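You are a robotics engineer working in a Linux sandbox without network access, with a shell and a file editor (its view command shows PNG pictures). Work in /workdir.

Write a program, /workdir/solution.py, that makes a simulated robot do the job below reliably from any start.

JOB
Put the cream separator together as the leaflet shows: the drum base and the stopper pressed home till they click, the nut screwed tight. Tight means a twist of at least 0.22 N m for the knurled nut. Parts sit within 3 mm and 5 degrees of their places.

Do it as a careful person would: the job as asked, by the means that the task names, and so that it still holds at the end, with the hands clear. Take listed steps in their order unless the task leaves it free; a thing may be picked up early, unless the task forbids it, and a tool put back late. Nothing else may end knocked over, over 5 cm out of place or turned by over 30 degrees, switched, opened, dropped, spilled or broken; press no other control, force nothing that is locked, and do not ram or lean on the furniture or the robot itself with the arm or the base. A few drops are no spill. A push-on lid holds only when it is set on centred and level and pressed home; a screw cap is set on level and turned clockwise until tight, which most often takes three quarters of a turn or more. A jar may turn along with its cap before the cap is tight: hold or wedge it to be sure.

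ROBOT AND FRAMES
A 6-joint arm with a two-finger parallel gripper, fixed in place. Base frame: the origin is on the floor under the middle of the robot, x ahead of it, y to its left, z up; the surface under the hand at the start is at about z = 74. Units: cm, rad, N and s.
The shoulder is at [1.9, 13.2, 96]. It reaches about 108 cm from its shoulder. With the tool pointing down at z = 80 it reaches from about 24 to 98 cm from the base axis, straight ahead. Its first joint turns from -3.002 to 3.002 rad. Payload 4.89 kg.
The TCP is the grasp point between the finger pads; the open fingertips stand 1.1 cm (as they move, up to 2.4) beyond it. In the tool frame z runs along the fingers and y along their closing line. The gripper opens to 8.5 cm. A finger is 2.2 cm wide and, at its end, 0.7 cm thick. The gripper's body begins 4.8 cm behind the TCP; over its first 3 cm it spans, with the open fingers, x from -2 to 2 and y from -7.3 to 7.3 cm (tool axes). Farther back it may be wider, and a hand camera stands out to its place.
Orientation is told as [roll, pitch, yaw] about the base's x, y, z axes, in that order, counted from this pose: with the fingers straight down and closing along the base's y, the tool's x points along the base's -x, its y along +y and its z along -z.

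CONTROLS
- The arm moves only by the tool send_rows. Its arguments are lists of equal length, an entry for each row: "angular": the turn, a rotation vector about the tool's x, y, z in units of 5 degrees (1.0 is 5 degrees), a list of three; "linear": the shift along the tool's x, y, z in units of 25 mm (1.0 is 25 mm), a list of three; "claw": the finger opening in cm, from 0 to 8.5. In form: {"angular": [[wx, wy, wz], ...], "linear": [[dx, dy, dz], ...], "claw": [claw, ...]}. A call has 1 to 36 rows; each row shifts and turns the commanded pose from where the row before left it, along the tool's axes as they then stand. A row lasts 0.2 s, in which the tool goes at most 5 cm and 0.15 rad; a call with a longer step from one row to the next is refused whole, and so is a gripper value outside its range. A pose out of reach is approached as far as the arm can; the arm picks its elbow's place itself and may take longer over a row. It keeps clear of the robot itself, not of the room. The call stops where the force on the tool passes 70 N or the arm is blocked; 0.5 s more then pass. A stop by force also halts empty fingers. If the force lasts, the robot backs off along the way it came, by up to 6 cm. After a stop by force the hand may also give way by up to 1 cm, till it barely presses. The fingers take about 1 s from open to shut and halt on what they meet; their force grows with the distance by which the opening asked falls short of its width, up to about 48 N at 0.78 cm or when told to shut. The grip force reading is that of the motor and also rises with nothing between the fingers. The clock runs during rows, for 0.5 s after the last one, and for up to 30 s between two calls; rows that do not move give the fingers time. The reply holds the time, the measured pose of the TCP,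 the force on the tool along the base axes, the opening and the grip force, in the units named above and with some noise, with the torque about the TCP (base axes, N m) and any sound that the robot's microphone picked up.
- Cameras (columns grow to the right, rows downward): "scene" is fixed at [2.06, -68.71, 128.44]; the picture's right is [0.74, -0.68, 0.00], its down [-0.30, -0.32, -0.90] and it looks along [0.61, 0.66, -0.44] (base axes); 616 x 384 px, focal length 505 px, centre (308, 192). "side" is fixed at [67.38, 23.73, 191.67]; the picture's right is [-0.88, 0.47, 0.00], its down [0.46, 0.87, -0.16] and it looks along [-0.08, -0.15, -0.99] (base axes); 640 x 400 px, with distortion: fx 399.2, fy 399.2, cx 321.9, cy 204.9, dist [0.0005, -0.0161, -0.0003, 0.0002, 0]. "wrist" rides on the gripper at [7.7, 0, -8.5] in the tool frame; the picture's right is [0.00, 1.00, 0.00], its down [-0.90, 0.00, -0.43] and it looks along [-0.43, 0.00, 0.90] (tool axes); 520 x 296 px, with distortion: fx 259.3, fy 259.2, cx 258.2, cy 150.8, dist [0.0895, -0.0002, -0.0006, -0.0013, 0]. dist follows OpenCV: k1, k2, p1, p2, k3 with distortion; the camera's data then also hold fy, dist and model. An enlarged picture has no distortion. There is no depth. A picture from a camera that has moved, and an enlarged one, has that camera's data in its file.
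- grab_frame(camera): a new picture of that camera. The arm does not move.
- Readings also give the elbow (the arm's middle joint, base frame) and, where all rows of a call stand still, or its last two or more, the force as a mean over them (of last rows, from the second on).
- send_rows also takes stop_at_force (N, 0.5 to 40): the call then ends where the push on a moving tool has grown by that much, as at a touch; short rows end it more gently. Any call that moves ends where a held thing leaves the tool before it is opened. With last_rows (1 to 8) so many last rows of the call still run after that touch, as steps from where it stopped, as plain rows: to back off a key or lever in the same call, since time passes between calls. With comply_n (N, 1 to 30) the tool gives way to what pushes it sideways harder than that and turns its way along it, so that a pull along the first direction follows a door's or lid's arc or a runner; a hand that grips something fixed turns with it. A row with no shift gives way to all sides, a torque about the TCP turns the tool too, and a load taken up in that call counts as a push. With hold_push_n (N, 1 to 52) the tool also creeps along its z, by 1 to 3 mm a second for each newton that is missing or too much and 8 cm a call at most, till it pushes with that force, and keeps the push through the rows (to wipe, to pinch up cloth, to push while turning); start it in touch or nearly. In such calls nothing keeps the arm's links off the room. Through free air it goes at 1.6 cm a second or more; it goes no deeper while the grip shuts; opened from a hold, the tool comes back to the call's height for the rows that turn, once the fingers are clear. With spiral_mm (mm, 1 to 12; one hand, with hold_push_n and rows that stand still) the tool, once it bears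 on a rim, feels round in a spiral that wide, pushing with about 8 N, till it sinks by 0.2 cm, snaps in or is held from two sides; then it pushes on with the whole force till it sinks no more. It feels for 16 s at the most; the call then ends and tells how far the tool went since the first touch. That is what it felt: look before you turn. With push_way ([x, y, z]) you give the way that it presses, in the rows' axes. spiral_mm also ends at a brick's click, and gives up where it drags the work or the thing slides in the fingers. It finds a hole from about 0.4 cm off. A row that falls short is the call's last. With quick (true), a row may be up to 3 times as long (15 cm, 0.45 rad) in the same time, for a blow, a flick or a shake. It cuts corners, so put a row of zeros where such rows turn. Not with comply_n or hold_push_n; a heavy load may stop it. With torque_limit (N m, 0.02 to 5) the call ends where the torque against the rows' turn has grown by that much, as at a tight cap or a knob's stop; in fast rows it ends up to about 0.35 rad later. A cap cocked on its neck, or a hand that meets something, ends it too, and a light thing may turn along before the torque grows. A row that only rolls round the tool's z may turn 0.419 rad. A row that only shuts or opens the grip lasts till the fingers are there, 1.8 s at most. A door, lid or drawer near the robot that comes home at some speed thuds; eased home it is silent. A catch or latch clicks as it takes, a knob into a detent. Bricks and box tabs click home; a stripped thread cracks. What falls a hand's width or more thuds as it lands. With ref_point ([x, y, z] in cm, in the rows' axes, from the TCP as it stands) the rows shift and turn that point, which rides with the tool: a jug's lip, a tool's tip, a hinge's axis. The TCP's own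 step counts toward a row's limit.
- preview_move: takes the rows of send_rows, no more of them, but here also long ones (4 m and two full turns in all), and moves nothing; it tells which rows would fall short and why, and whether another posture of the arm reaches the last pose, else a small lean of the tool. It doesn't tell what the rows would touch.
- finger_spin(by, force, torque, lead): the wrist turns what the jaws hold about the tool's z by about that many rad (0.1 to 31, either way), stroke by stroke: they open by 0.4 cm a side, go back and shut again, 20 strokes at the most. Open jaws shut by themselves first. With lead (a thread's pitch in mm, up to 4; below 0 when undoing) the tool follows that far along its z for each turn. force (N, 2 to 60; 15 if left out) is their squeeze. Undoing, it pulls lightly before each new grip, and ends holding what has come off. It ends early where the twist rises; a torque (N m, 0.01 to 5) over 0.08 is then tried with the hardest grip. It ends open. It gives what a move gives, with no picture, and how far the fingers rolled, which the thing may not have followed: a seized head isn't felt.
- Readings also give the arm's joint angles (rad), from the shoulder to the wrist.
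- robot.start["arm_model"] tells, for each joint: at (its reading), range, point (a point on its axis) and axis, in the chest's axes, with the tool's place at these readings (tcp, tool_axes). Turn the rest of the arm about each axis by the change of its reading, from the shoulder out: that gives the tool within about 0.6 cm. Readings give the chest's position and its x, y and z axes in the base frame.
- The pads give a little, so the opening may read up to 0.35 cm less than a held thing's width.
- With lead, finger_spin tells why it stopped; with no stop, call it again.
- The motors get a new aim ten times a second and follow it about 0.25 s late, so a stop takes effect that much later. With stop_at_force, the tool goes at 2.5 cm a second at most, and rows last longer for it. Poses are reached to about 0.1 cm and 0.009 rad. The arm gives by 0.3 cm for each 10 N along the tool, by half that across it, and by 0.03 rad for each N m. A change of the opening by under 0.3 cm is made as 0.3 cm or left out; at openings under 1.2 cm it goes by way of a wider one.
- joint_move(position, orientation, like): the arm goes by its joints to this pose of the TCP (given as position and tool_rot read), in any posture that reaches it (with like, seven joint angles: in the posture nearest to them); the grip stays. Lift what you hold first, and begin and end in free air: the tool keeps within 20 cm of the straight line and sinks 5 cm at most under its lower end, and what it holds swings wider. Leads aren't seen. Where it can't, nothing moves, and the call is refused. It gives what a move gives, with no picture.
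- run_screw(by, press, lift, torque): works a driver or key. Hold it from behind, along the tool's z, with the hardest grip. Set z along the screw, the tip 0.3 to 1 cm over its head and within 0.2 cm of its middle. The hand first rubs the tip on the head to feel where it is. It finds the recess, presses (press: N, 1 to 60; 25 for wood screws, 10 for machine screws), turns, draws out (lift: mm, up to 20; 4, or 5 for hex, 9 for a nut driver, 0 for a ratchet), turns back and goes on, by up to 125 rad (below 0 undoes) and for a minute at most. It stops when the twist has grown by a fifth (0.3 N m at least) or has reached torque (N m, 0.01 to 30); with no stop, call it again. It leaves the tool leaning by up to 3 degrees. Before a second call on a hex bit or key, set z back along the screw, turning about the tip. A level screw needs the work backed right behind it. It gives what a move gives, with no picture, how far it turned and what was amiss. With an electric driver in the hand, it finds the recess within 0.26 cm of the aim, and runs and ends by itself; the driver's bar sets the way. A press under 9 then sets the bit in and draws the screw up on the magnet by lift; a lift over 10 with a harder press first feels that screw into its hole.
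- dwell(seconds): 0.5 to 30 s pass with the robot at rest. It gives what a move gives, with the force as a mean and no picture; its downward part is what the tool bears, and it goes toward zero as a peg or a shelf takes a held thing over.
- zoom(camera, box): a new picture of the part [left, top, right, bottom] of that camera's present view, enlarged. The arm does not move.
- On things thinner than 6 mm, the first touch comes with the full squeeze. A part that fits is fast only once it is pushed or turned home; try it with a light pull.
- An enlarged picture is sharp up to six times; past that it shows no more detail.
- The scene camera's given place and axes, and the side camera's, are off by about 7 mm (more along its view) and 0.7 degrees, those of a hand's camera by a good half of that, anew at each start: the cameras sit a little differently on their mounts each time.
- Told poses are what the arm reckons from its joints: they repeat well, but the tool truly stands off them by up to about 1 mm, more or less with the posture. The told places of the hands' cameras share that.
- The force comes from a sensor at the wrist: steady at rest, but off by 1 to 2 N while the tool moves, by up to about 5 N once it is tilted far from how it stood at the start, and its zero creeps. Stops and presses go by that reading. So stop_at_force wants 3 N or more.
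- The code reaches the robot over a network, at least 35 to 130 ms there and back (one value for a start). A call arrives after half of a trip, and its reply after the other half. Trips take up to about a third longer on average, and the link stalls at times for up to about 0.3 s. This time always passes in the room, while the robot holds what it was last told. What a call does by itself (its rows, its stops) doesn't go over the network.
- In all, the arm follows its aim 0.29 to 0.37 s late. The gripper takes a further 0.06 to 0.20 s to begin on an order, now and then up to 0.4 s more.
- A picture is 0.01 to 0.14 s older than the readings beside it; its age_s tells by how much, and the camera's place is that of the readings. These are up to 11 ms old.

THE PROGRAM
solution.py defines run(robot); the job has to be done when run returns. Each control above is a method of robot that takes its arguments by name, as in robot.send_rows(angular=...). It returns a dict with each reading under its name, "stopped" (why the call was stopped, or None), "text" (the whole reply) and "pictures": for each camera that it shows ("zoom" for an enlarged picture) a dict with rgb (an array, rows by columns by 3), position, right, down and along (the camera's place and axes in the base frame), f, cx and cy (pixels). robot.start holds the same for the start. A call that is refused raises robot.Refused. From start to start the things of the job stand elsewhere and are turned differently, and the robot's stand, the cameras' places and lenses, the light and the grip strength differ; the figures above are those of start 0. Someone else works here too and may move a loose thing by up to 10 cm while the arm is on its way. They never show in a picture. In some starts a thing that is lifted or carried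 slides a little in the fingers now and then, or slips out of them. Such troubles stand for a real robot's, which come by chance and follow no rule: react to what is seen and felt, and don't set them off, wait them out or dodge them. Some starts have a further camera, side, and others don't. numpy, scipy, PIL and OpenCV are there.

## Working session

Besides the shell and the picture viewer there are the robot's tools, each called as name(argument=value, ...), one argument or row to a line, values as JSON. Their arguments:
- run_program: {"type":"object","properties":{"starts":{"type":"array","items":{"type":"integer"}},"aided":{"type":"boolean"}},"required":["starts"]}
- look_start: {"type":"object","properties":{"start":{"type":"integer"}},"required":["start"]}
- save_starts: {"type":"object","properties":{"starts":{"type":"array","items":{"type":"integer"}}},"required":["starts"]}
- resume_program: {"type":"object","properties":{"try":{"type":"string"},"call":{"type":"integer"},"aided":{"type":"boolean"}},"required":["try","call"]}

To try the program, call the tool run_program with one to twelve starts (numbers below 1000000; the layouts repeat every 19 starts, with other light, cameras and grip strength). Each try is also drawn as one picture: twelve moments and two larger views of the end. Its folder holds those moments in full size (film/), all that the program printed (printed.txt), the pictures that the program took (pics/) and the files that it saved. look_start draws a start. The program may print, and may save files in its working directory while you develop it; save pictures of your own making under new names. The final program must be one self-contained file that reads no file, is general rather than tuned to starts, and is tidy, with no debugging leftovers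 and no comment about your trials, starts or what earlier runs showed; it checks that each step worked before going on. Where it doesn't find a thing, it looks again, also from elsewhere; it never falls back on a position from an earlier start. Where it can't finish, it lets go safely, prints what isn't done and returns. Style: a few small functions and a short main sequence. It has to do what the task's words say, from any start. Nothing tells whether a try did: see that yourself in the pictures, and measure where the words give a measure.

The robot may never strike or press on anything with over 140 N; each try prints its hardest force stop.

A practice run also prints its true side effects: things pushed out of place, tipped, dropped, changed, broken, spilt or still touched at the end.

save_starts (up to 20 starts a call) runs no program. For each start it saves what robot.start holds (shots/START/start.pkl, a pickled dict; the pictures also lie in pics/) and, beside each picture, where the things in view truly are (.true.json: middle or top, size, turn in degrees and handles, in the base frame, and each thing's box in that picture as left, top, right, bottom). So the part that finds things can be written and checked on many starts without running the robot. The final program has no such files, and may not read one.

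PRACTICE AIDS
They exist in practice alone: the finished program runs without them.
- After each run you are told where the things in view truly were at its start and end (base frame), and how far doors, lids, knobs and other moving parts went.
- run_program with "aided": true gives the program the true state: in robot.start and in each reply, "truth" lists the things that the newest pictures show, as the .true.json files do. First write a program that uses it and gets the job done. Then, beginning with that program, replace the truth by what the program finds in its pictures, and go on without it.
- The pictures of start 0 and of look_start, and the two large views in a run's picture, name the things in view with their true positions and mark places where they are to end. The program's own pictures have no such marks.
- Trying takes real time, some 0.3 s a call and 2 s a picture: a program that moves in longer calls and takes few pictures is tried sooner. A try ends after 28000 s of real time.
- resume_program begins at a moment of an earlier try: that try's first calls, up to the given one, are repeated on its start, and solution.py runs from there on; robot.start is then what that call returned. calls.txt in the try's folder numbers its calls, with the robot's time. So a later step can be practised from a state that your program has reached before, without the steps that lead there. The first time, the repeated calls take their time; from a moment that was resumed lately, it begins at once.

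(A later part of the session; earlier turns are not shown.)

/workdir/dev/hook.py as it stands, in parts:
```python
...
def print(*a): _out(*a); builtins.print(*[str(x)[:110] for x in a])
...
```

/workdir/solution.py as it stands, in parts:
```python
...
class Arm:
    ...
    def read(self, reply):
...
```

```bash
cd /workdir && cat src/d_fit.py src/e_find.py
```

```text
# ---------------------------------------------------------------- fitting a shape to pictures

SURE, LIKELY, DOUBTFUL = 0.72, 0.56, 0.48  # shares of a part's edges that the pictures bear out


class Thing:
    """Something with a shape at a pose."""

    def __init__(self, name, T, shape=None):
        self.name, self.shape, self.T = name, shape or SHAPES[name], T

    def moved(self, T):
        return Thing(self.name, T, self.shape)

    @property
    def middle(self):
        return apply(self.T, self.shape.middle)

    @property
    def lying(self):
        return abs(self.T[2, 2]) < 0.8

    @property
    def pipe(self):
        return Thing("pipe", self.T @ self.shape.annex[1], self.shape.annex[0])

    def distance(self, points):
        return self.shape.distance(apply(inverse(self.T), points))

    def hides(self, points, eye):
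        back = inverse(self.T)
        return self.shape.hides(apply(back, points), apply(back, eye))


def showing(view, points, cover):
    shown = view.inside(view.project(points)) & ~view.behind_fingers(points)
    for other in cover:
        shown[shown] = ~other.hides(points[shown], view.T[:3, 3])
    return shown


def visible_edges(view, thing, cover):
    """Points and tangents of the edges that show in the view. `cover` lists the things that may hide them."""
    points, tangents = thing.shape.edges(apply(inverse(thing.T), view.T[:3, 3]))
    points, tangents = apply(thing.T, points), tangents @ thing.T[:3, :3].T
    shown = showing(view, points, cover)
    return points[shown], tangents[shown]


def visible_skin(view, thing, cover):
    points = apply(thing.T, thing.shape.skin)
    return points[showing(view, points, [thing, *cover])]


def search(views, thing, spans, step, cover=(), by_colour=False):
    """The best match on a grid of poses round the thing's, and its score. `spans` gives the half ranges along and
    about the base's axes."""
    middle = thing.middle
    edges = [(view, *visible_edges(view, thing, cover)) for view in views]
    edges = [(view, points - middle, tangents) for view, points, tangents in edges if len(points) > 15]
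    if not edges:
        return thing, 0.0
    spread = np.concatenate([points for _, points, _ in edges])
    every = len(spread) // 150 + 1
    steps = [step] * 3 + [step / np.percentile(np.linalg.norm(np.cross(spread, axis), axis=1), 80) for axis in np.eye(3)]
    axes = [np.linspace(-span, span, 2 * int(np.ceil(span / s)) + 1) for span, s in zip(spans, steps)]
    shifts, turns = (np.stack(np.meshgrid(*part), -1).reshape(-1, 3) for part in (axes[:3], axes[3:]))
    turns = [nudge(np.r_[middle, turn]) for turn in turns]
    scores = np.array([np.hstack([view.edge_scores(apply(T, points[::every]), tangents[::every] @ T[:3, :3].T, shifts, step)
                                  for view, points, tangents in edges]).mean(1) for T in turns])
    if by_colour:
        view, skin = views[0], visible_skin(views[0], thing, cover) - middle
        tinted = view.tint(thing.shape.colour)
        scores *= [0.4 + 0.6 * tinted[view.pixels(apply(T, skin), shifts)].sum(1) / max(len(skin), 1) for T in turns]
    turn, shift = np.unravel_index(scores.argmax(), scores.shape)
    return thing.moved(shifted(turns[turn], shifts[shift]) @ shifted(thing.T, -middle)), scores.max()


def edge_pulls(view, thing, cover, centre, reach):
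    """For each edge point in the view, how it moves in the picture as the thing shifts and turns about the centre, and
    how far off the picture's edge lies. None if too little shows."""
    points, tangents = visible_edges(view, thing, cover)
    if len(points) <= 15:
        return None
    uv, normals = view.trace(points, tangents)
    pull = np.stack([((view.project(points + 0.01 * axis) - uv) * normals).sum(1) / 0.01 for axis in np.eye(3)], 1)
    scale = view.pixels_per_cm(thing.middle)
    offsets = view.edge_offsets(uv, normals, max(2, round(reach * scale)))
    return np.c_[pull, np.cross(points - centre, pull)], offsets, np.full(len(points), scale)


def fit(views, thing, freedom, cover=(), reaches=(0.14, 0.08, 0.05)):
    """Draws the thing's edges onto the pictures' edges. `freedom` tells how far its pose may be off along and about the
    base's axes. Returns the thing at its new pose and the share of its edges that was found."""
    frame, total, share = pose(thing.middle), np.zeros(6), 0.0
    prior = np.diag(1 / np.maximum(freedom, 1e-6) ** 2)
    for reach in reaches:
        pulls = list(filter(None, (edge_pulls(view, thing, cover, frame[:3, 3], reach) for view in views)))
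        if not pulls:
            return thing, 0.0
        slopes, offsets, scales = map(np.concatenate, zip(*pulls))
        found, step = np.isfinite(offsets), np.zeros(6)
        slopes, offsets, slack = slopes[found], offsets[found], np.maximum(0.7, 0.4 * reaches[-1] * scales[found])
        for width in (3, 2, 1, 1, 0.7, 0.7):
            weights = 0.2 / slack ** 2 / (1 + ((offsets - slopes @ step) / (width * slack)) ** 2) ** 2
            step = np.linalg.solve(slopes.T * weights @ slopes + prior, slopes.T * weights @ offsets - prior @ total)
        thing, total = thing.moved(frame @ nudge(step) @ inverse(frame) @ thing.T), total + step
        share = np.sum(np.abs(offsets - slopes @ step) < 1.75 * slack) / len(found)
    return thing, share


def match(views, guess, cover, aside, rise=0.0, tilt=0.0, step=0.15):
    """Searches so far round the guess and fits. A spout's bearing is judged by its pipe alone, and the spout doesn't
    count as found if the pipe is missing where it should show."""
    piped = bool(guess.shape.annex) and sum(len(visible_edges(view, guess.pipe, [guess, *cover])[0]) for view in views) > 40
    turn = 0.1 * (piped or guess.lying)
    seen = search(views, guess, (aside, aside, rise, tilt, tilt, turn * (tilt == 0)), step, cover)[0]
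    seen, share = fit(views, seen, (0.3, 0.3, 0.3, 0.1, 0.1, turn) if rise else (0.3, 0.3, 0.05, 0, 0, turn), cover)
    if piped:
        share = min(share, 2 * fit(views, seen.pipe, (0.1, 0.1, 0.1, 0, 0, 0), [seen, *cover], (0.15,))[1])
    return seen, share


def calibrate(eye, views, thing):
    """Corrects the camera's mounting so that all views agree on where an upright thing stands; returns the thing."""
    for spans in ((1.2, 1.2, 0.9, 0, 0, 0), (0.2, 0.2, 0.2, 0, 0, 0), (0,) * 6):
        prior = np.c_[np.diag([0.02 / 0.5] * 3 + [0.02 / 0.008] * 3), np.zeros((6, 3))]
        rows, wanted = [prior], [-prior[:, :6] @ twist(eye.correction)]
        for view in views:
            seen, share = fit([view], search([view], thing, spans, 0.12)[0], (1, 1, 1, 0, 0, 0))
            if share > 0.5:
                mark, expected = (apply(inverse(view.T) @ T, (0, 0, 8.6)) for T in (seen.T, thing.T))
                trust = np.eye(3) - 0.75 * np.outer(unit(mark), unit(mark))
                rows.append(trust @ np.c_[np.eye(3), np.cross(np.eye(3), mark).T, -view.T[:3, :3].T])
                wanted.append(trust @ (expected - mark))
        if len(rows) < 5:
            raise Trouble(f"the {thing.name} is not to be made out from close by")
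        step = np.linalg.lstsq(np.concatenate(rows), np.concatenate(wanted), rcond=None)[0]
        note("calibrate", len(rows) - 1, step, np.abs(np.concatenate(rows) @ step - np.concatenate(wanted))[6:].max())
        eye.correction, thing = eye.correction @ nudge(step[:6]), thing.moved(shifted(thing.T, step[6:]))
    return thing


# ---------------------------------------------------------------- finding things on the table

def tipped(shape, degrees):
    """The pose of a part that lies on the table tipped by this angle, with its middle over the origin."""
    T = pose(pitch=np.radians(degrees)) @ pose(-shape.middle)
    return raised(T, -apply(T, np.insert(shape.section, 1, 0, axis=1))[:, 2].min())


TILE, SEEN = 6.0, 0.45
PERCHES = {"cone disc": 2.14, "top disc": 2.14, "sealing ring": 1.68}
LYING = {"stopper": 84.6}
TOPPLED = {"drum base": (115.4,), "cone disc": (180,), "top disc": (118.2, 180), "hood": (116.4, 90, 180), "nut": (90,),
           "skim milk spout": (180, 90), "cream spout": (180, 90), "float chamber": (180, 90), "float": (90,),
           "milk bowl": (180,)}


def rests(name, dropped):
    """The poses in which a part is laid out, on a peg, on rails or on the table, and those a fall may leave it in."""
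    perched = [pose(PERCHES[name] * UP)] if name in PERCHES else []
    return perched + [tipped(SHAPES[name], angle) for angle in (LYING.get(name, 0), *TOPPLED.get(name, ()) * dropped)]


def best_view(views, thing, cover):
    """The view that shows the thing most centrally, as a list of one or none."""
    def off_centre(view):
        size = np.array(view.rgb.shape[1::-1])
        room = size / 2 - min(thing.shape.bound, 8) * view.pixels_per_cm(thing.middle) * 0.6
        return np.max(np.abs(view.project(thing.middle) - size / 2) / np.maximum(room, 1))
    skin = apply(thing.T, thing.shape.skin[::len(thing.shape.skin) // 100 + 1])
    clear = (view for view in sorted(views, key=off_centre)
             if off_centre(view) < 1.25 and showing(view, skin, cover).mean() > 0.65)
    return list(itertools.islice(clear, 1))


def coloured_area(view, thing, colour):
    """How many square cm of a colour show round the thing."""
    scale, reach = view.pixels_per_cm(thing.middle), thing.shape.bound + TILE / 2
    low, high = (np.int_(view.project(thing.middle) + side * reach * scale).clip(0) for side in (-1, 1))
    return view.tint(colour)[low[1]:high[1], low[0]:high[0]].sum() / scale ** 2


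def overlaps(thing, others):
    return any(np.linalg.norm((thing.middle - other.middle)[:2]) < 0.7 * (thing.shape.radius + other.shape.radius)
               for other in others if other.shape.colour)


def aim_pipe(views, spout, cover):
    """Turns a spout so that its pipe lies where the pictures show it. Other parts stay as they are."""
    def score(guess):
        pipe, hiding = guess.pipe, [*cover, spout.moved(guess.T @ pose(yaw=np.pi))]
        end = apply(pipe.T, [(0, 0, pipe.shape.height - 1)])
        return max((search([view], pipe, np.zeros(6), 0.5, hiding, by_colour=True)[1]
                    for view in views if showing(view, end, hiding)[0]), default=0)
    if not spout.shape.annex:
        return spout
    return max((spout.moved(spout.T @ pose(yaw=yaw)) for yaw in np.radians(range(0, 360, 4))), key=score)


def sighting(views, thing, cover):
    """Looks for the thing within half a tile of its pose; returns a rating and the thing."""
    lying, handed = thing.lying, bool(thing.shape.annex)
    seen = best_view(views, thing, [other for other in cover if not other.shape.colour])
    if not seen or coloured_area(seen[0], thing, thing.shape.colour) < 3 or coloured_area(seen[0], thing, "wood") < 25:
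        return 0, thing
    thing, score = search(seen, thing, (TILE / 2, TILE / 2, 0, 0, 0, np.pi * lying), 0.3, cover, by_colour=True)
    seen = score > 0.25 and not overlaps(thing, cover) and best_view(views, thing, cover)
    if not seen:
        return 0, thing
    thing = aim_pipe(views, thing, cover)
    thing, score = search(seen, thing, (0.6, 0.6, 0, 0, 0, 0.1 * (lying or handed)), 0.2, cover, by_colour=True)
    fitted, share = fit(seen, thing, (0.5, 0.5, 0.3, 0, 0, 0.1 * (lying or handed)), cover, (0.3, 0.2, 0.1))
    on_wood = seen[0].share_round("wood", apply(fitted.T, thing.shape.hull()), 1.5)
    in_colour = seen[0].share_of(thing.shape.colour, visible_skin(seen[0], fitted, cover))
    ray = fitted.middle - seen[0].T[:3, 3]
    enough = 0.2 if thing.shape.colour == "pale" else 0.45
    rating = (score + share) / 2 * min(on_wood / 0.55, 1) * min(in_colour / enough, 1)
    return rating, thing.moved(shifted(fitted.T, ray * (thing.middle - fitted.middle)[2] / ray[2]))


def find(views, name, count, tiles, known, dropped=False):
    """Up to `count` parts of this name that aren't among the known things."""
    found = []
    for batch in [rests(name, True)] if dropped else [[rest] for rest in rests(name, False)]:
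        rated = [sighting(views, Thing(name, pose(tile) @ rest), known + found)
                 for tile in tiles for rest in batch if len(found) < count]
        for rating, thing in sorted(rated, key=lambda pair: -pair[0]):
            if rating > SEEN and len(found) < count and not overlaps(thing, found):
                found.append(thing)
    return found


def match_askew(views, guess, cover, aside, rise, tilt):
    """Like `match`, for a part that may be far off the guess and propped up on something by as much as `rise`."""
    step, halfway = np.clip(guess.shape.bound / 12, 0.25, 0.5), guess.moved(raised(guess.T, rise / 2))
    seen = search(views, halfway, (aside, aside, rise / 2, tilt, tilt, 0), step, cover, by_colour=True)[0]
    seen = match(views, seen, cover, step, step, 0.12)[0]
    return match(views, aim_pipe(views, seen, cover), cover, 0.15, 0.15)


def best_rest(views, part, cover, level):
    """Of all ways in which a part may rest at this level, the one that explains most edges in the views, and its share."""
    def evidence(pair):
        return (pair[1] - 0.4) * sum(len(visible_edges(view, pair[0], cover)[0]) for view in views)
    guesses = [part.moved(pose((*part.middle[:2], level)) @ rest) for rest in rests(part.name, True)]
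    placed = [search(views, guess, (2.5, 2.5, 0, 0, 0, np.pi * guess.lying), 0.25, cover)[0] for guess in guesses]
    fits = [match(views, guess, cover, 0.6, 0.6, 0.15) for guess in [part, *(aim_pipe(views, p, cover) for p in placed)]]
    if max(fits, key=evidence)[1] < SURE:
        centred = (guess.moved(shifted(guess.T, (part.middle - guess.middle) * [1, 1, 0])) for guess in placed)
        fits += [match_askew(views, guess, cover, 2 + 0.4 * part.shape.bound, 5, 0.7) for guess in centred]
    return max(fits, key=evidence)


def find_leaflet(views, table):
    guesses = [Thing("leaflet", pose((x, y, table))) for x in (75, 90, 105) for y in range(-45, 46, 15)]
    leaflet = max((search(views, guess, (7.5, 7.5, 0, 0, 0, 0.5), 1.2) for guess in guesses), key=lambda pair: pair[1])[0]
    leaflet, score = search(views, leaflet, (2, 2, 0, 0, 0, 0.1), 0.5)
    return [leaflet] if score > 0.6 else []


class Bench:
    """What is known of the table: the fixtures, the loose parts and the separator as far as it is built."""

    EASIEST_FIRST = ["milk bowl", "float chamber", "skim milk spout", "cream spout", "hood", "drum base", "float", "nut",
                     "top disc", "cone disc", "sealing ring", "stopper"]
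    GRID = np.stack(np.meshgrid(np.arange(15.0, 136), np.arange(-100.0, 101), indexing="ij"), -1)

    def __init__(self, table):
        self.table, self.fixtures, self.loose, self.stack = table, [], [], []
        self.edges = np.array([[25.0, -50.0], [100.0, 50.0]])

    def spots(self, spacing, margin):
        """Points all over the table, row by row."""
        low, high = self.edges[0] + margin, self.edges[1] - margin
        xs, ys = map(np.linspace, low, high, np.int_(np.ceil((high - low).clip(0) / spacing)) + 1)
        return np.array([(x, y, self.table) for row, x in enumerate(xs) for y in ys[::(-1) ** row]])

    def chart(self, views, colour, cover=(), height=0):
        """For each point of a grid over the table, the share of the views in which it shows in this colour."""
        points = np.insert(self.GRID.reshape(-1, 2), 2, self.table + height, axis=1)
        seen, tinted = np.zeros((2, len(points)))
        for view in views:
            shown = showing(view, points, cover)
            seen += shown
            tinted[shown] += view.sample(view.tint(colour), points[shown])
        return (tinted / np.maximum(seen, 1)).reshape(self.GRID.shape[:2])

    def measure_table(self, views):
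        """Sets the table's edges to where its wood is seen to end."""
        top = ndimage.binary_opening(self.chart(views, "wood") > 0.4, np.ones((4, 4)))
        for k, axis in enumerate((self.GRID[:, 0, 0], self.GRID[0, :, 1])):
            lengths = top.sum(1 - k)
            stretches = np.cumsum(lengths < 0.17 * lengths.max())
            lengths[stretches != np.bincount(stretches, lengths).argmax()] = 0
            if lengths.any():
                self.edges[:, k] = axis[lengths > 0.4 * lengths.max()][[0, -1]]

    def strays(self, views, name):
        """Rough guesses for a part that lies askew: where most of its colour shows that no known thing accounts for."""
        shape, guesses = SHAPES[name], []
        alike = ("pale", "white") if shape.colour in ("pale", "white") else (shape.colour,)
        cover = [thing for thing in self.things if thing.shape.colour in alike or thing.name == "leaflet"]
        on_table = np.all((self.GRID > self.edges[0] + 2) & (self.GRID < self.edges[1] - 2), axis=-1)
        density = ndimage.gaussian_filter(self.chart(views, shape.colour, cover, 3) * on_table, 0.7 * shape.bound)
        while density.max() > 0.06 and len(guesses) < 3:
            spot = self.GRID.reshape(-1, 2)[density.argmax()]
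            guesses.append(Thing(name, pose((*spot, self.table))))
            density[np.linalg.norm(self.GRID - spot, axis=-1) < 2 * shape.bound] = 0
        return guesses

    @property
    def things(self):
        return self.fixtures + self.loose + self.stack

    def but(self, thing):
        return [other for other in self.things if other is not thing]

    def top(self):
        return max(thing.T[2, 3] + thing.shape.height for thing in self.stack)

    def forget(self, thing):
        self.loose, self.stack = ([other for other in group if other is not thing] for group in (self.loose, self.stack))

    def forget_gone(self, views):
        """Forgets the loose parts that the views show to be gone."""
        for thing in self.loose:
            cover = self.but(thing)
            for view in best_view(views, thing, cover):
                rating, seen = sighting(views, thing, cover)
                bare = view.share_of("wood", visible_skin(view, thing, cover)) > 0.3
                if apart(seen.T, thing.T) > 1 if rating > SEEN else bare:
                    self.forget(thing)

    def taken(self, thing, but):
        """Whether another thing fills much of this one's place."""
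        points = apply(thing.T, thing.shape.skin)
        return any(np.mean(other.distance(points) < 0.1) > 0.5 for other in self.but(but) if other.shape.colour)

    def missing(self, name, steps):
        return [step.name for step in steps].count(name) - [thing.name for thing in self.loose].count(name)

    def take_stock(self, views, steps):
        for name in self.EASIEST_FIRST:
            self.loose += find(views, name, self.missing(name, steps), self.spots(TILE, 2), self.things)
        self.note_supports(views, self.loose)

    def note_supports(self, views, parts):
        """Notes the rack or the pegs that these parts rest on, if they do."""
        def fixture(name, at, spans):
            guess = Thing(name, pose((*at[:2], self.table)))
            self.fixtures = [other for other in self.fixtures if other.name != name]
            self.fixtures.append(search(views, guess, spans, 0.2, self.loose)[0])
        parts = [part for part in parts if part.T[2, 3] > self.table + 1.4 and lean(part.T) < 0.1]
        pegs = [part.T[:3, 3] for part in parts if "disc" in part.name]
        self.fixtures += [Thing("peg", pose((*at[:2], self.table))) for at in pegs]
        if len(pegs) > 5:
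            fixture("peg board", (np.min(pegs, 0) + np.max(pegs, 0)) / 2, (1, 1, 0, 0, 0, np.pi / 2))
        for part in parts:
            if part.name == "sealing ring":
                fixture("rack", part.middle, (0.6, 0.6, 0, 0, 0, np.pi))
```

```bash
cd /workdir && awk 'length>124 {print FILENAME": "FNR": "length}' src/*.py; cat > /tmp/unused.py <<'E'
import ast,re,collections
s=open('/workdir/solution.py').read()
t=ast.parse(s)
names=[n.name for n in ast.walk(t) if isinstance(n,(ast.FunctionDef,ast.ClassDef))]
for n in ast.walk(t):
    if isinstance(n,ast.Assign) and n.col_offset==0:
        for x in ast.walk(n.targets[0]):
            if isinstance(x,ast.Name): names.append(x.id)
for n in set(names):
    if len(re.findall(r'\b'+n+r'\b',s))<2: print('unused',n)
E
python3 /tmp/unused.py; cp solution.py /tmp/final_051.py; cp -r src /tmp/src_051
```

```text
src/g_job.py: 416: 125
unused run
```

run_program(
  starts=[119,120,121,122,123,124],
)

```text
start 119: the program ran to its end; ended at 1031 s after 417 calls; force stops 0; side effects: none; picture: runs/051_start119/film.png
truly, at the start (base frame, cm): sealing ring middle [67.6, 32.0, 75.9], turned -72.0 degrees; cone disc middle [46.0, 38.8, 77.1], turned -94.0 degrees; cone disc middle [45.4, 30.3, 77.1], turned -94.0 degrees; cone disc middle [44.8, 21.8, 77.1], turned -94.0 degrees; cone disc middle [44.3, 13.3, 77.1], turned -94.0 degrees; cone disc middle [54.4, 38.2, 77.1], turned -94.0 degrees; cone disc middle [53.9, 29.8, 77.1], turned -94.0 degrees; cone disc middle [53.3, 21.3, 77.1], turned -94.0 degrees; top disc middle [52.8, 12.8, 77.5], turned -94.0 degrees; drum hood middle [68.2, 19.6, 77.0], turned -147.0 degrees; skim milk spout middle [50.6, -23.8, 76.9], turned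 -58.0 degrees; cream spout middle [53.8, -45.9, 76.1], turned 3.0 degrees; float chamber middle [80.3, -18.8, 75.9], turned -66.0 degrees; yellow float middle [71.3, 6.6, 74.8], turned 60.0 degrees; milk bowl middle [79.3, -45.0, 77.5], turned -79.0 degrees; drum base middle [47.7, -1.4, 77.9], turned 106.0 degrees
truly, at the end (base frame, cm): sealing ring middle [59.0, -5.1, 83.1], turned -65.0 degrees; cone disc middle [59.0, -5.1, 86.3], turned -89.0 degrees; cone disc middle [59.0, -5.1, 85.6], turned -89.0 degrees; cone disc middle [59.0, -5.1, 84.9], turned -87.0 degrees; cone disc middle [59.0, -5.1, 84.1], turned -88.0 degrees; cone disc middle [59.0, -5.1, 85.2], turned -89.0 degrees; cone disc middle [59.0, -5.1, 84.5], turned -87.0 degrees; top disc middle [59.0, -5.0, 87.1], turned -89.0 degrees; drum hood middle [59.1, -5.0, 86.3], turned -148.0 degrees; skim milk spout middle [58.0, -2.2, 84.7], turned 111.0 degrees; cream spout middle [58.2, -7.1, 88.9], turned -110.0 degrees; float chamber middle [59.0, -5.0, 92.1], turned -64.0 degrees; yellow float middle [58.9, -5.0, 92.3], turned 64.0 degrees; milk bowl middle [59.1, -5.0, 96.7], turned -77.0 degrees; drum base middle [59.0, -5.0, 86.3], turned 108.0 degrees; knurled nut middle [59.0, -5.0, 89.9], turned 41.0 degrees
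The separator is put together.

start 120: the program ran to its end; ended at 992 s after 412 calls; force stops 0; side effects: none; picture: runs/051_start120/film.png
truly, at the start (base frame, cm): sealing ring middle [68.7, 33.9, 75.9], turned -64.0 degrees; cone disc middle [43.3, 39.6, 77.1], turned -87.0 degrees; cone disc middle [43.7, 31.1, 77.1], turned -87.0 degrees; cone disc middle [44.1, 22.6, 77.1], turned -87.0 degrees; cone disc middle [44.5, 14.1, 77.1], turned -87.0 degrees; cone disc middle [51.8, 40.0, 77.1], turned -87.0 degrees; cone disc middle [52.2, 31.5, 77.1], turned -87.0 degrees; cone disc middle [52.6, 23.0, 77.1], turned -87.0 degrees; top disc middle [53.0, 14.5, 77.5], turned -87.0 degrees; drum hood middle [65.5, 21.9, 77.0], turned -117.0 degrees; skim milk spout middle [47.2, -15.5, 76.9], turned 6.0 degrees; cream spout middle [44.5, -42.6, 76.1], turned -146.0 degrees; float chamber middle [64.6, -20.3, 75.9], turned -95.0 degrees; yellow float middle [81.1, -19.0, 74.8], turned 173.0 degrees; milk bowl middle [68.5, -41.1, 77.5], turned 153.0 degrees; drum base middle [70.5, 10.3, 77.9], turned 169.0 degrees
truly, at the end (base frame, cm): sealing ring middle [59.0, 0.0, 83.1], turned -72.0 degrees; cone disc middle [59.0, 0.0, 86.3], turned -87.0 degrees; cone disc middle [59.0, 0.0, 85.6], turned -87.0 degrees; cone disc middle [59.0, 0.0, 84.8], turned -87.0 degrees; cone disc middle [59.0, 0.0, 84.1], turned -83.0 degrees; cone disc middle [59.0, 0.0, 85.9], turned -87.0 degrees; cone disc middle [59.0, 0.0, 85.2], turned -87.0 degrees; cone disc middle [59.0, 0.0, 84.5], turned -89.0 degrees; top disc middle [59.0, 0.0, 87.1], turned -87.0 degrees; drum hood middle [59.1, 0.0, 86.3], turned -117.0 degrees; skim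 milk spout middle [58.1, 2.9, 84.7], turned 108.0 degrees; cream spout middle [58.3, -2.2, 88.9], turned -110.0 degrees; float chamber middle [59.0, -0.1, 92.1], turned -94.0 degrees; yellow float middle [59.0, 0.1, 92.3], turned 173.0 degrees; milk bowl middle [59.1, 0.0, 96.7], turned 155.0 degrees; drum base middle [59.0, 0.0, 86.3], turned 169.0 degrees
The separator is put together.

start 121: the program ran to its end; ended at 963 s after 397 calls; force stops 0; side effects: none; picture: runs/051_start121/film.png
truly, at the start (base frame, cm): sealing ring middle [65.2, 28.6, 75.9], turned -90.0 degrees; cone disc middle [45.3, 38.7, 77.1], turned -91.0 degrees; cone disc middle [45.2, 30.2, 77.1], turned -91.0 degrees; cone disc middle [45.1, 21.7, 77.1], turned -91.0 degrees; cone disc middle [44.9, 13.2, 77.1], turned -91.0 degrees; cone disc middle [53.8, 38.6, 77.1], turned -91.0 degrees; cone disc middle [53.7, 30.1, 77.1], turned -91.0 degrees; cone disc middle [53.6, 21.6, 77.1], turned -91.0 degrees; top disc middle [53.4, 13.1, 77.5], turned -91.0 degrees; drum hood middle [72.3, 19.1, 77.0], turned -99.0 degrees; skim milk spout middle [51.6, -22.5, 76.9], turned 108.0 degrees; cream spout middle [51.9, -49.8, 76.1], turned 111.0 degrees; float chamber middle [46.2, -1.7, 75.9], turned 19.0 degrees; yellow float middle [82.0, -11.2, 74.8], turned -110.0 degrees; milk bowl middle [73.7, -32.6, 77.5], turned 32.0 degrees; drum base middle [68.4, 8.7, 77.9], turned -85.0 degrees
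truly, at the end (base frame, cm): sealing ring middle [59.0, -5.1, 83.1], turned -87.0 degrees; cone disc middle [59.0, -5.0, 86.3], turned -89.0 degrees; cone disc middle [59.0, -5.0, 85.6], turned -89.0 degrees; cone disc middle [59.0, -5.1, 84.8], turned -90.0 degrees; cone disc middle [59.0, -5.1, 84.1], turned -93.0 degrees; cone disc middle [59.0, -5.0, 85.9], turned -89.0 degrees; cone disc middle [59.0, -5.0, 85.2], turned -89.0 degrees; cone disc middle [59.0, -5.1, 84.5], turned -93.0 degrees; top disc middle [59.0, -5.0, 87.1], turned -89.0 degrees; drum hood middle [59.0, -5.0, 86.3], turned -100.0 degrees; skim milk spout middle [58.0, -2.1, 84.7], turned 109.0 degrees; cream spout middle [58.2, -7.1, 88.9], turned -110.0 degrees; float chamber middle [59.0, -5.0, 92.1], turned 19.0 degrees; yellow float middle [58.9, -5.0, 92.3], turned -110.0 degrees; milk bowl middle [59.0, -4.9, 96.7], turned 31.0 degrees; drum base middle [59.0, -5.0, 86.3], turned -86.0 degrees
The separator is put together.

start 122: the program ran to its end; ended at 973 s after 411 calls; force stops 0; side effects: none; picture: runs/051_start122/film.png
truly, at the start (base frame, cm): sealing ring middle [77.7, 28.7, 75.9], turned -104.0 degrees; cone disc middle [53.5, 33.6, 77.1], turned -89.0 degrees; cone disc middle [53.7, 25.1, 77.1], turned -89.0 degrees; cone disc middle [53.8, 16.6, 77.1], turned -89.0 degrees; cone disc middle [53.9, 8.1, 77.1], turned -89.0 degrees; cone disc middle [62.0, 33.7, 77.1], turned -89.0 degrees; cone disc middle [62.2, 25.2, 77.1], turned -89.0 degrees; cone disc middle [62.3, 16.7, 77.1], turned -89.0 degrees; top disc middle [62.4, 8.2, 77.5], turned -89.0 degrees; drum hood middle [80.4, 11.1, 77.0], turned -85.0 degrees; skim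 milk spout middle [58.9, -25.8, 76.9], turned -170.0 degrees; cream spout middle [64.0, -46.5, 76.1], turned -154.0 degrees; float chamber middle [90.5, -22.6, 75.9], turned -76.0 degrees; yellow float middle [77.9, -21.9, 74.8], turned -169.0 degrees; milk bowl middle [85.3, -48.6, 77.5], turned -70.0 degrees; drum base middle [54.2, -8.5, 77.9], turned -128.0 degrees
truly, at the end (base frame, cm): sealing ring middle [68.9, -10.0, 83.1], turned -97.0 degrees; cone disc middle [69.0, -10.0, 86.3], turned -81.0 degrees; cone disc middle [69.0, -10.0, 85.6], turned -81.0 degrees; cone disc middle [69.0, -10.0, 84.8], turned -81.0 degrees; cone disc middle [69.0, -10.0, 84.1], turned -82.0 degrees; cone disc middle [69.0, -10.0, 85.9], turned -81.0 degrees; cone disc middle [69.0, -10.0, 85.2], turned -81.0 degrees; cone disc middle [69.0, -10.0, 84.5], turned -81.0 degrees; top disc middle [69.0, -10.0, 87.1], turned -82.0 degrees; drum hood middle [69.1, -10.0, 86.3], turned -85.0 degrees; skim milk spout middle [68.1, -7.2, 84.7], turned 110.0 degrees; cream spout middle [68.3, -12.2, 88.9], turned -110.0 degrees; float chamber middle [69.0, -10.1, 92.1], turned -75.0 degrees; yellow float middle [69.0, -10.1, 92.3], turned -169.0 degrees; milk bowl middle [69.0, -10.0, 96.7], turned -70.0 degrees; drum base middle [69.0, -10.0, 86.3], turned -127.0 degrees
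The separator is put together.

start 123: the program ran to its end; ended at 1016 s after 427 calls; force stops 0; side effects: none; picture: runs/051_start123/film.png
truly, at the start (base frame, cm): sealing ring middle [66.8, 35.8, 75.9], turned -100.0 degrees; cone disc middle [45.2, 40.2, 77.1], turned -93.0 degrees; cone disc middle [44.8, 31.7, 77.1], turned -93.0 degrees; cone disc middle [44.4, 23.2, 77.1], turned -93.0 degrees; cone disc middle [44.0, 14.7, 77.1], turned -93.0 degrees; cone disc middle [53.7, 39.8, 77.1], turned -93.0 degrees; cone disc middle [53.3, 31.3, 77.1], turned -93.0 degrees; cone disc middle [52.8, 22.8, 77.1], turned -93.0 degrees; top disc middle [52.4, 14.3, 77.5], turned -93.0 degrees; drum hood middle [69.8, 23.5, 77.0], turned -27.0 degrees; skim milk spout middle [55.2, -19.0, 76.9], turned 40.0 degrees; cream spout middle [44.4, -42.0, 76.1], turned 126.0 degrees; float chamber middle [79.2, -20.6, 75.9], turned 66.0 degrees; yellow float middle [70.8, -7.9, 74.8], turned 173.0 degrees; milk bowl middle [67.0, -42.6, 77.5], turned -33.0 degrees; drum base middle [65.7, 11.6, 77.9], turned -55.0 degrees
truly, at the end (base frame, cm): sealing ring middle [58.9, 0.0, 83.1], turned -94.0 degrees; cone disc middle [59.0, 0.0, 86.3], turned -93.0 degrees; cone disc middle [59.0, 0.0, 85.6], turned -93.0 degrees; cone disc middle [59.0, 0.0, 84.8], turned -90.0 degrees; cone disc middle [58.9, 0.0, 84.1], turned -95.0 degrees; cone disc middle [59.0, 0.0, 85.9], turned -93.0 degrees; cone disc middle [59.0, 0.0, 85.2], turned -93.0 degrees; cone disc middle [58.9, 0.0, 84.5], turned -95.0 degrees; top disc middle [59.0, 0.0, 87.1], turned -91.0 degrees; drum hood middle [59.1, 0.0, 86.3], turned -27.0 degrees; skim milk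 spout middle [57.9, 2.7, 84.7], turned 111.0 degrees; cream spout middle [58.2, -2.2, 88.9], turned -110.0 degrees; float chamber middle [59.0, 0.0, 92.1], turned 66.0 degrees; yellow float middle [59.0, 0.0, 92.3], turned 173.0 degrees; milk bowl middle [59.1, 0.0, 96.7], turned -33.0 degrees; knurled nut middle [59.0, 0.0, 89.9], turned -79.0 degrees
Going over it again, as the stopper can only be set on from a better place.
The separator is put together.

start 124: the program ran to its end; ended at 949 s after 390 calls; force stops 0; side effects: none; picture: runs/051_start124/film.png
truly, at the start (base frame, cm): sealing ring middle [64.9, 25.0, 75.9], turned -89.0 degrees; cone disc middle [45.4, 30.7, 77.1], turned -95.0 degrees; cone disc middle [44.7, 22.2, 77.1], turned -95.0 degrees; cone disc middle [43.9, 13.7, 77.1], turned -95.0 degrees; cone disc middle [43.2, 5.3, 77.1], turned -95.0 degrees; cone disc middle [53.9, 29.9, 77.1], turned -95.0 degrees; cone disc middle [53.1, 21.4, 77.1], turned -95.0 degrees; cone disc middle [52.4, 13.0, 77.1], turned -95.0 degrees; top disc middle [51.6, 4.5, 77.5], turned -95.0 degrees; drum hood middle [68.1, 14.5, 77.0], turned 25.0 degrees; skim milk spout middle [50.9, -30.3, 76.9], turned 96.0 degrees; cream spout middle [46.5, -52.4, 76.1], turned 19.0 degrees; float chamber middle [69.9, -29.3, 75.9], turned -82.0 degrees; yellow float middle [78.2, -17.2, 74.8], turned -113.0 degrees; milk bowl middle [70.8, -51.7, 77.5], turned 46.0 degrees; drum base middle [68.5, 3.0, 77.9], turned 140.0 degrees
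truly, at the end (base frame, cm): sealing ring middle [59.0, -9.9, 83.1], turned -83.0 degrees; cone disc middle [59.0, -10.0, 86.3], turned -92.0 degrees; cone disc middle [59.0, -10.0, 85.6], turned -92.0 degrees; cone disc middle [59.0, -10.0, 84.8], turned -93.0 degrees; cone disc middle [59.0, -10.0, 84.1], turned -94.0 degrees; cone disc middle [59.0, -10.0, 85.9], turned -92.0 degrees; cone disc middle [59.0, -10.0, 85.2], turned -92.0 degrees; cone disc middle [59.0, -10.0, 84.5], turned -94.0 degrees; top disc middle [59.0, -10.0, 87.1], turned -92.0 degrees; drum hood middle [59.0, -9.9, 86.3], turned 25.0 degrees; skim milk spout middle [58.0, -7.1, 84.7], turned 109.0 degrees; cream spout middle [58.3, -12.2, 88.9], turned -110.0 degrees; float chamber middle [59.0, -10.0, 92.1], turned -82.0 degrees; yellow float middle [58.9, -10.0, 92.3], turned -113.0 degrees; milk bowl middle [58.9, -9.9, 96.7], turned 47.0 degrees; drum base middle [59.0, -10.0, 86.3], turned 139.0 degrees
The separator is put together.
```

```bash
cd /workdir && cat dev/ends.py && python3 dev/ends.py runs/051_* && for r in runs/051_*; do echo $r; cat $r/printed.txt; grep -c snap $r/calls.txt; grep -c "torque asked" $r/calls.txt; done; head -5 runs/051_start119/calls.txt | cut -c1-300; ls runs/051_start119 runs/051_start119/film
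```

```text
import sys
from PIL import Image, ImageDraw
ims=[]
for d in sys.argv[1:]:
    f=Image.open(d+'/film.png').convert('RGB'); im=Image.new('RGB',(420,262)); im.paste(f.crop((0,600,640,1000)).resize((420,262))); ImageDraw.Draw(im).text((4,4),d[-8:],fill=(255,0,0)); ims.append(im)
M=Image.new('RGB',(420*3,262*((len(ims)+2)//3)))
for k,im in enumerate(ims): M.paste(im,(k%3*420,k//3*262))
M.save('/workdir/pics/a.png')
runs/051_start119
The separator is put together.
0
0
runs/051_start120
The separator is put together.
0
0
runs/051_start121
The separator is put together.
0
0
runs/051_start122
The separator is put together.
0
0
runs/051_start123
Going over it again, as the stopper can only be set on from a better place.
The separator is put together.
0
0
runs/051_start124
The separator is put together.
0
0
1 1.4 s send_rows
2 4.2 s send_rows
3 4.3 s zoom
4 8.7 s send_rows
5 8.8 s zoom
runs/051_start119:
calls.txt
film
film.png
pics
printed.txt
solution.py

runs/051_start119/film:
00_0s.png
01_31s.png
02_74s.png
03_107s.png
04_172s.png
05_219s.png
06_295s.png
07_371s.png
08_462s.png
09_638s.png
10_874s.png
11_1031s.png
```

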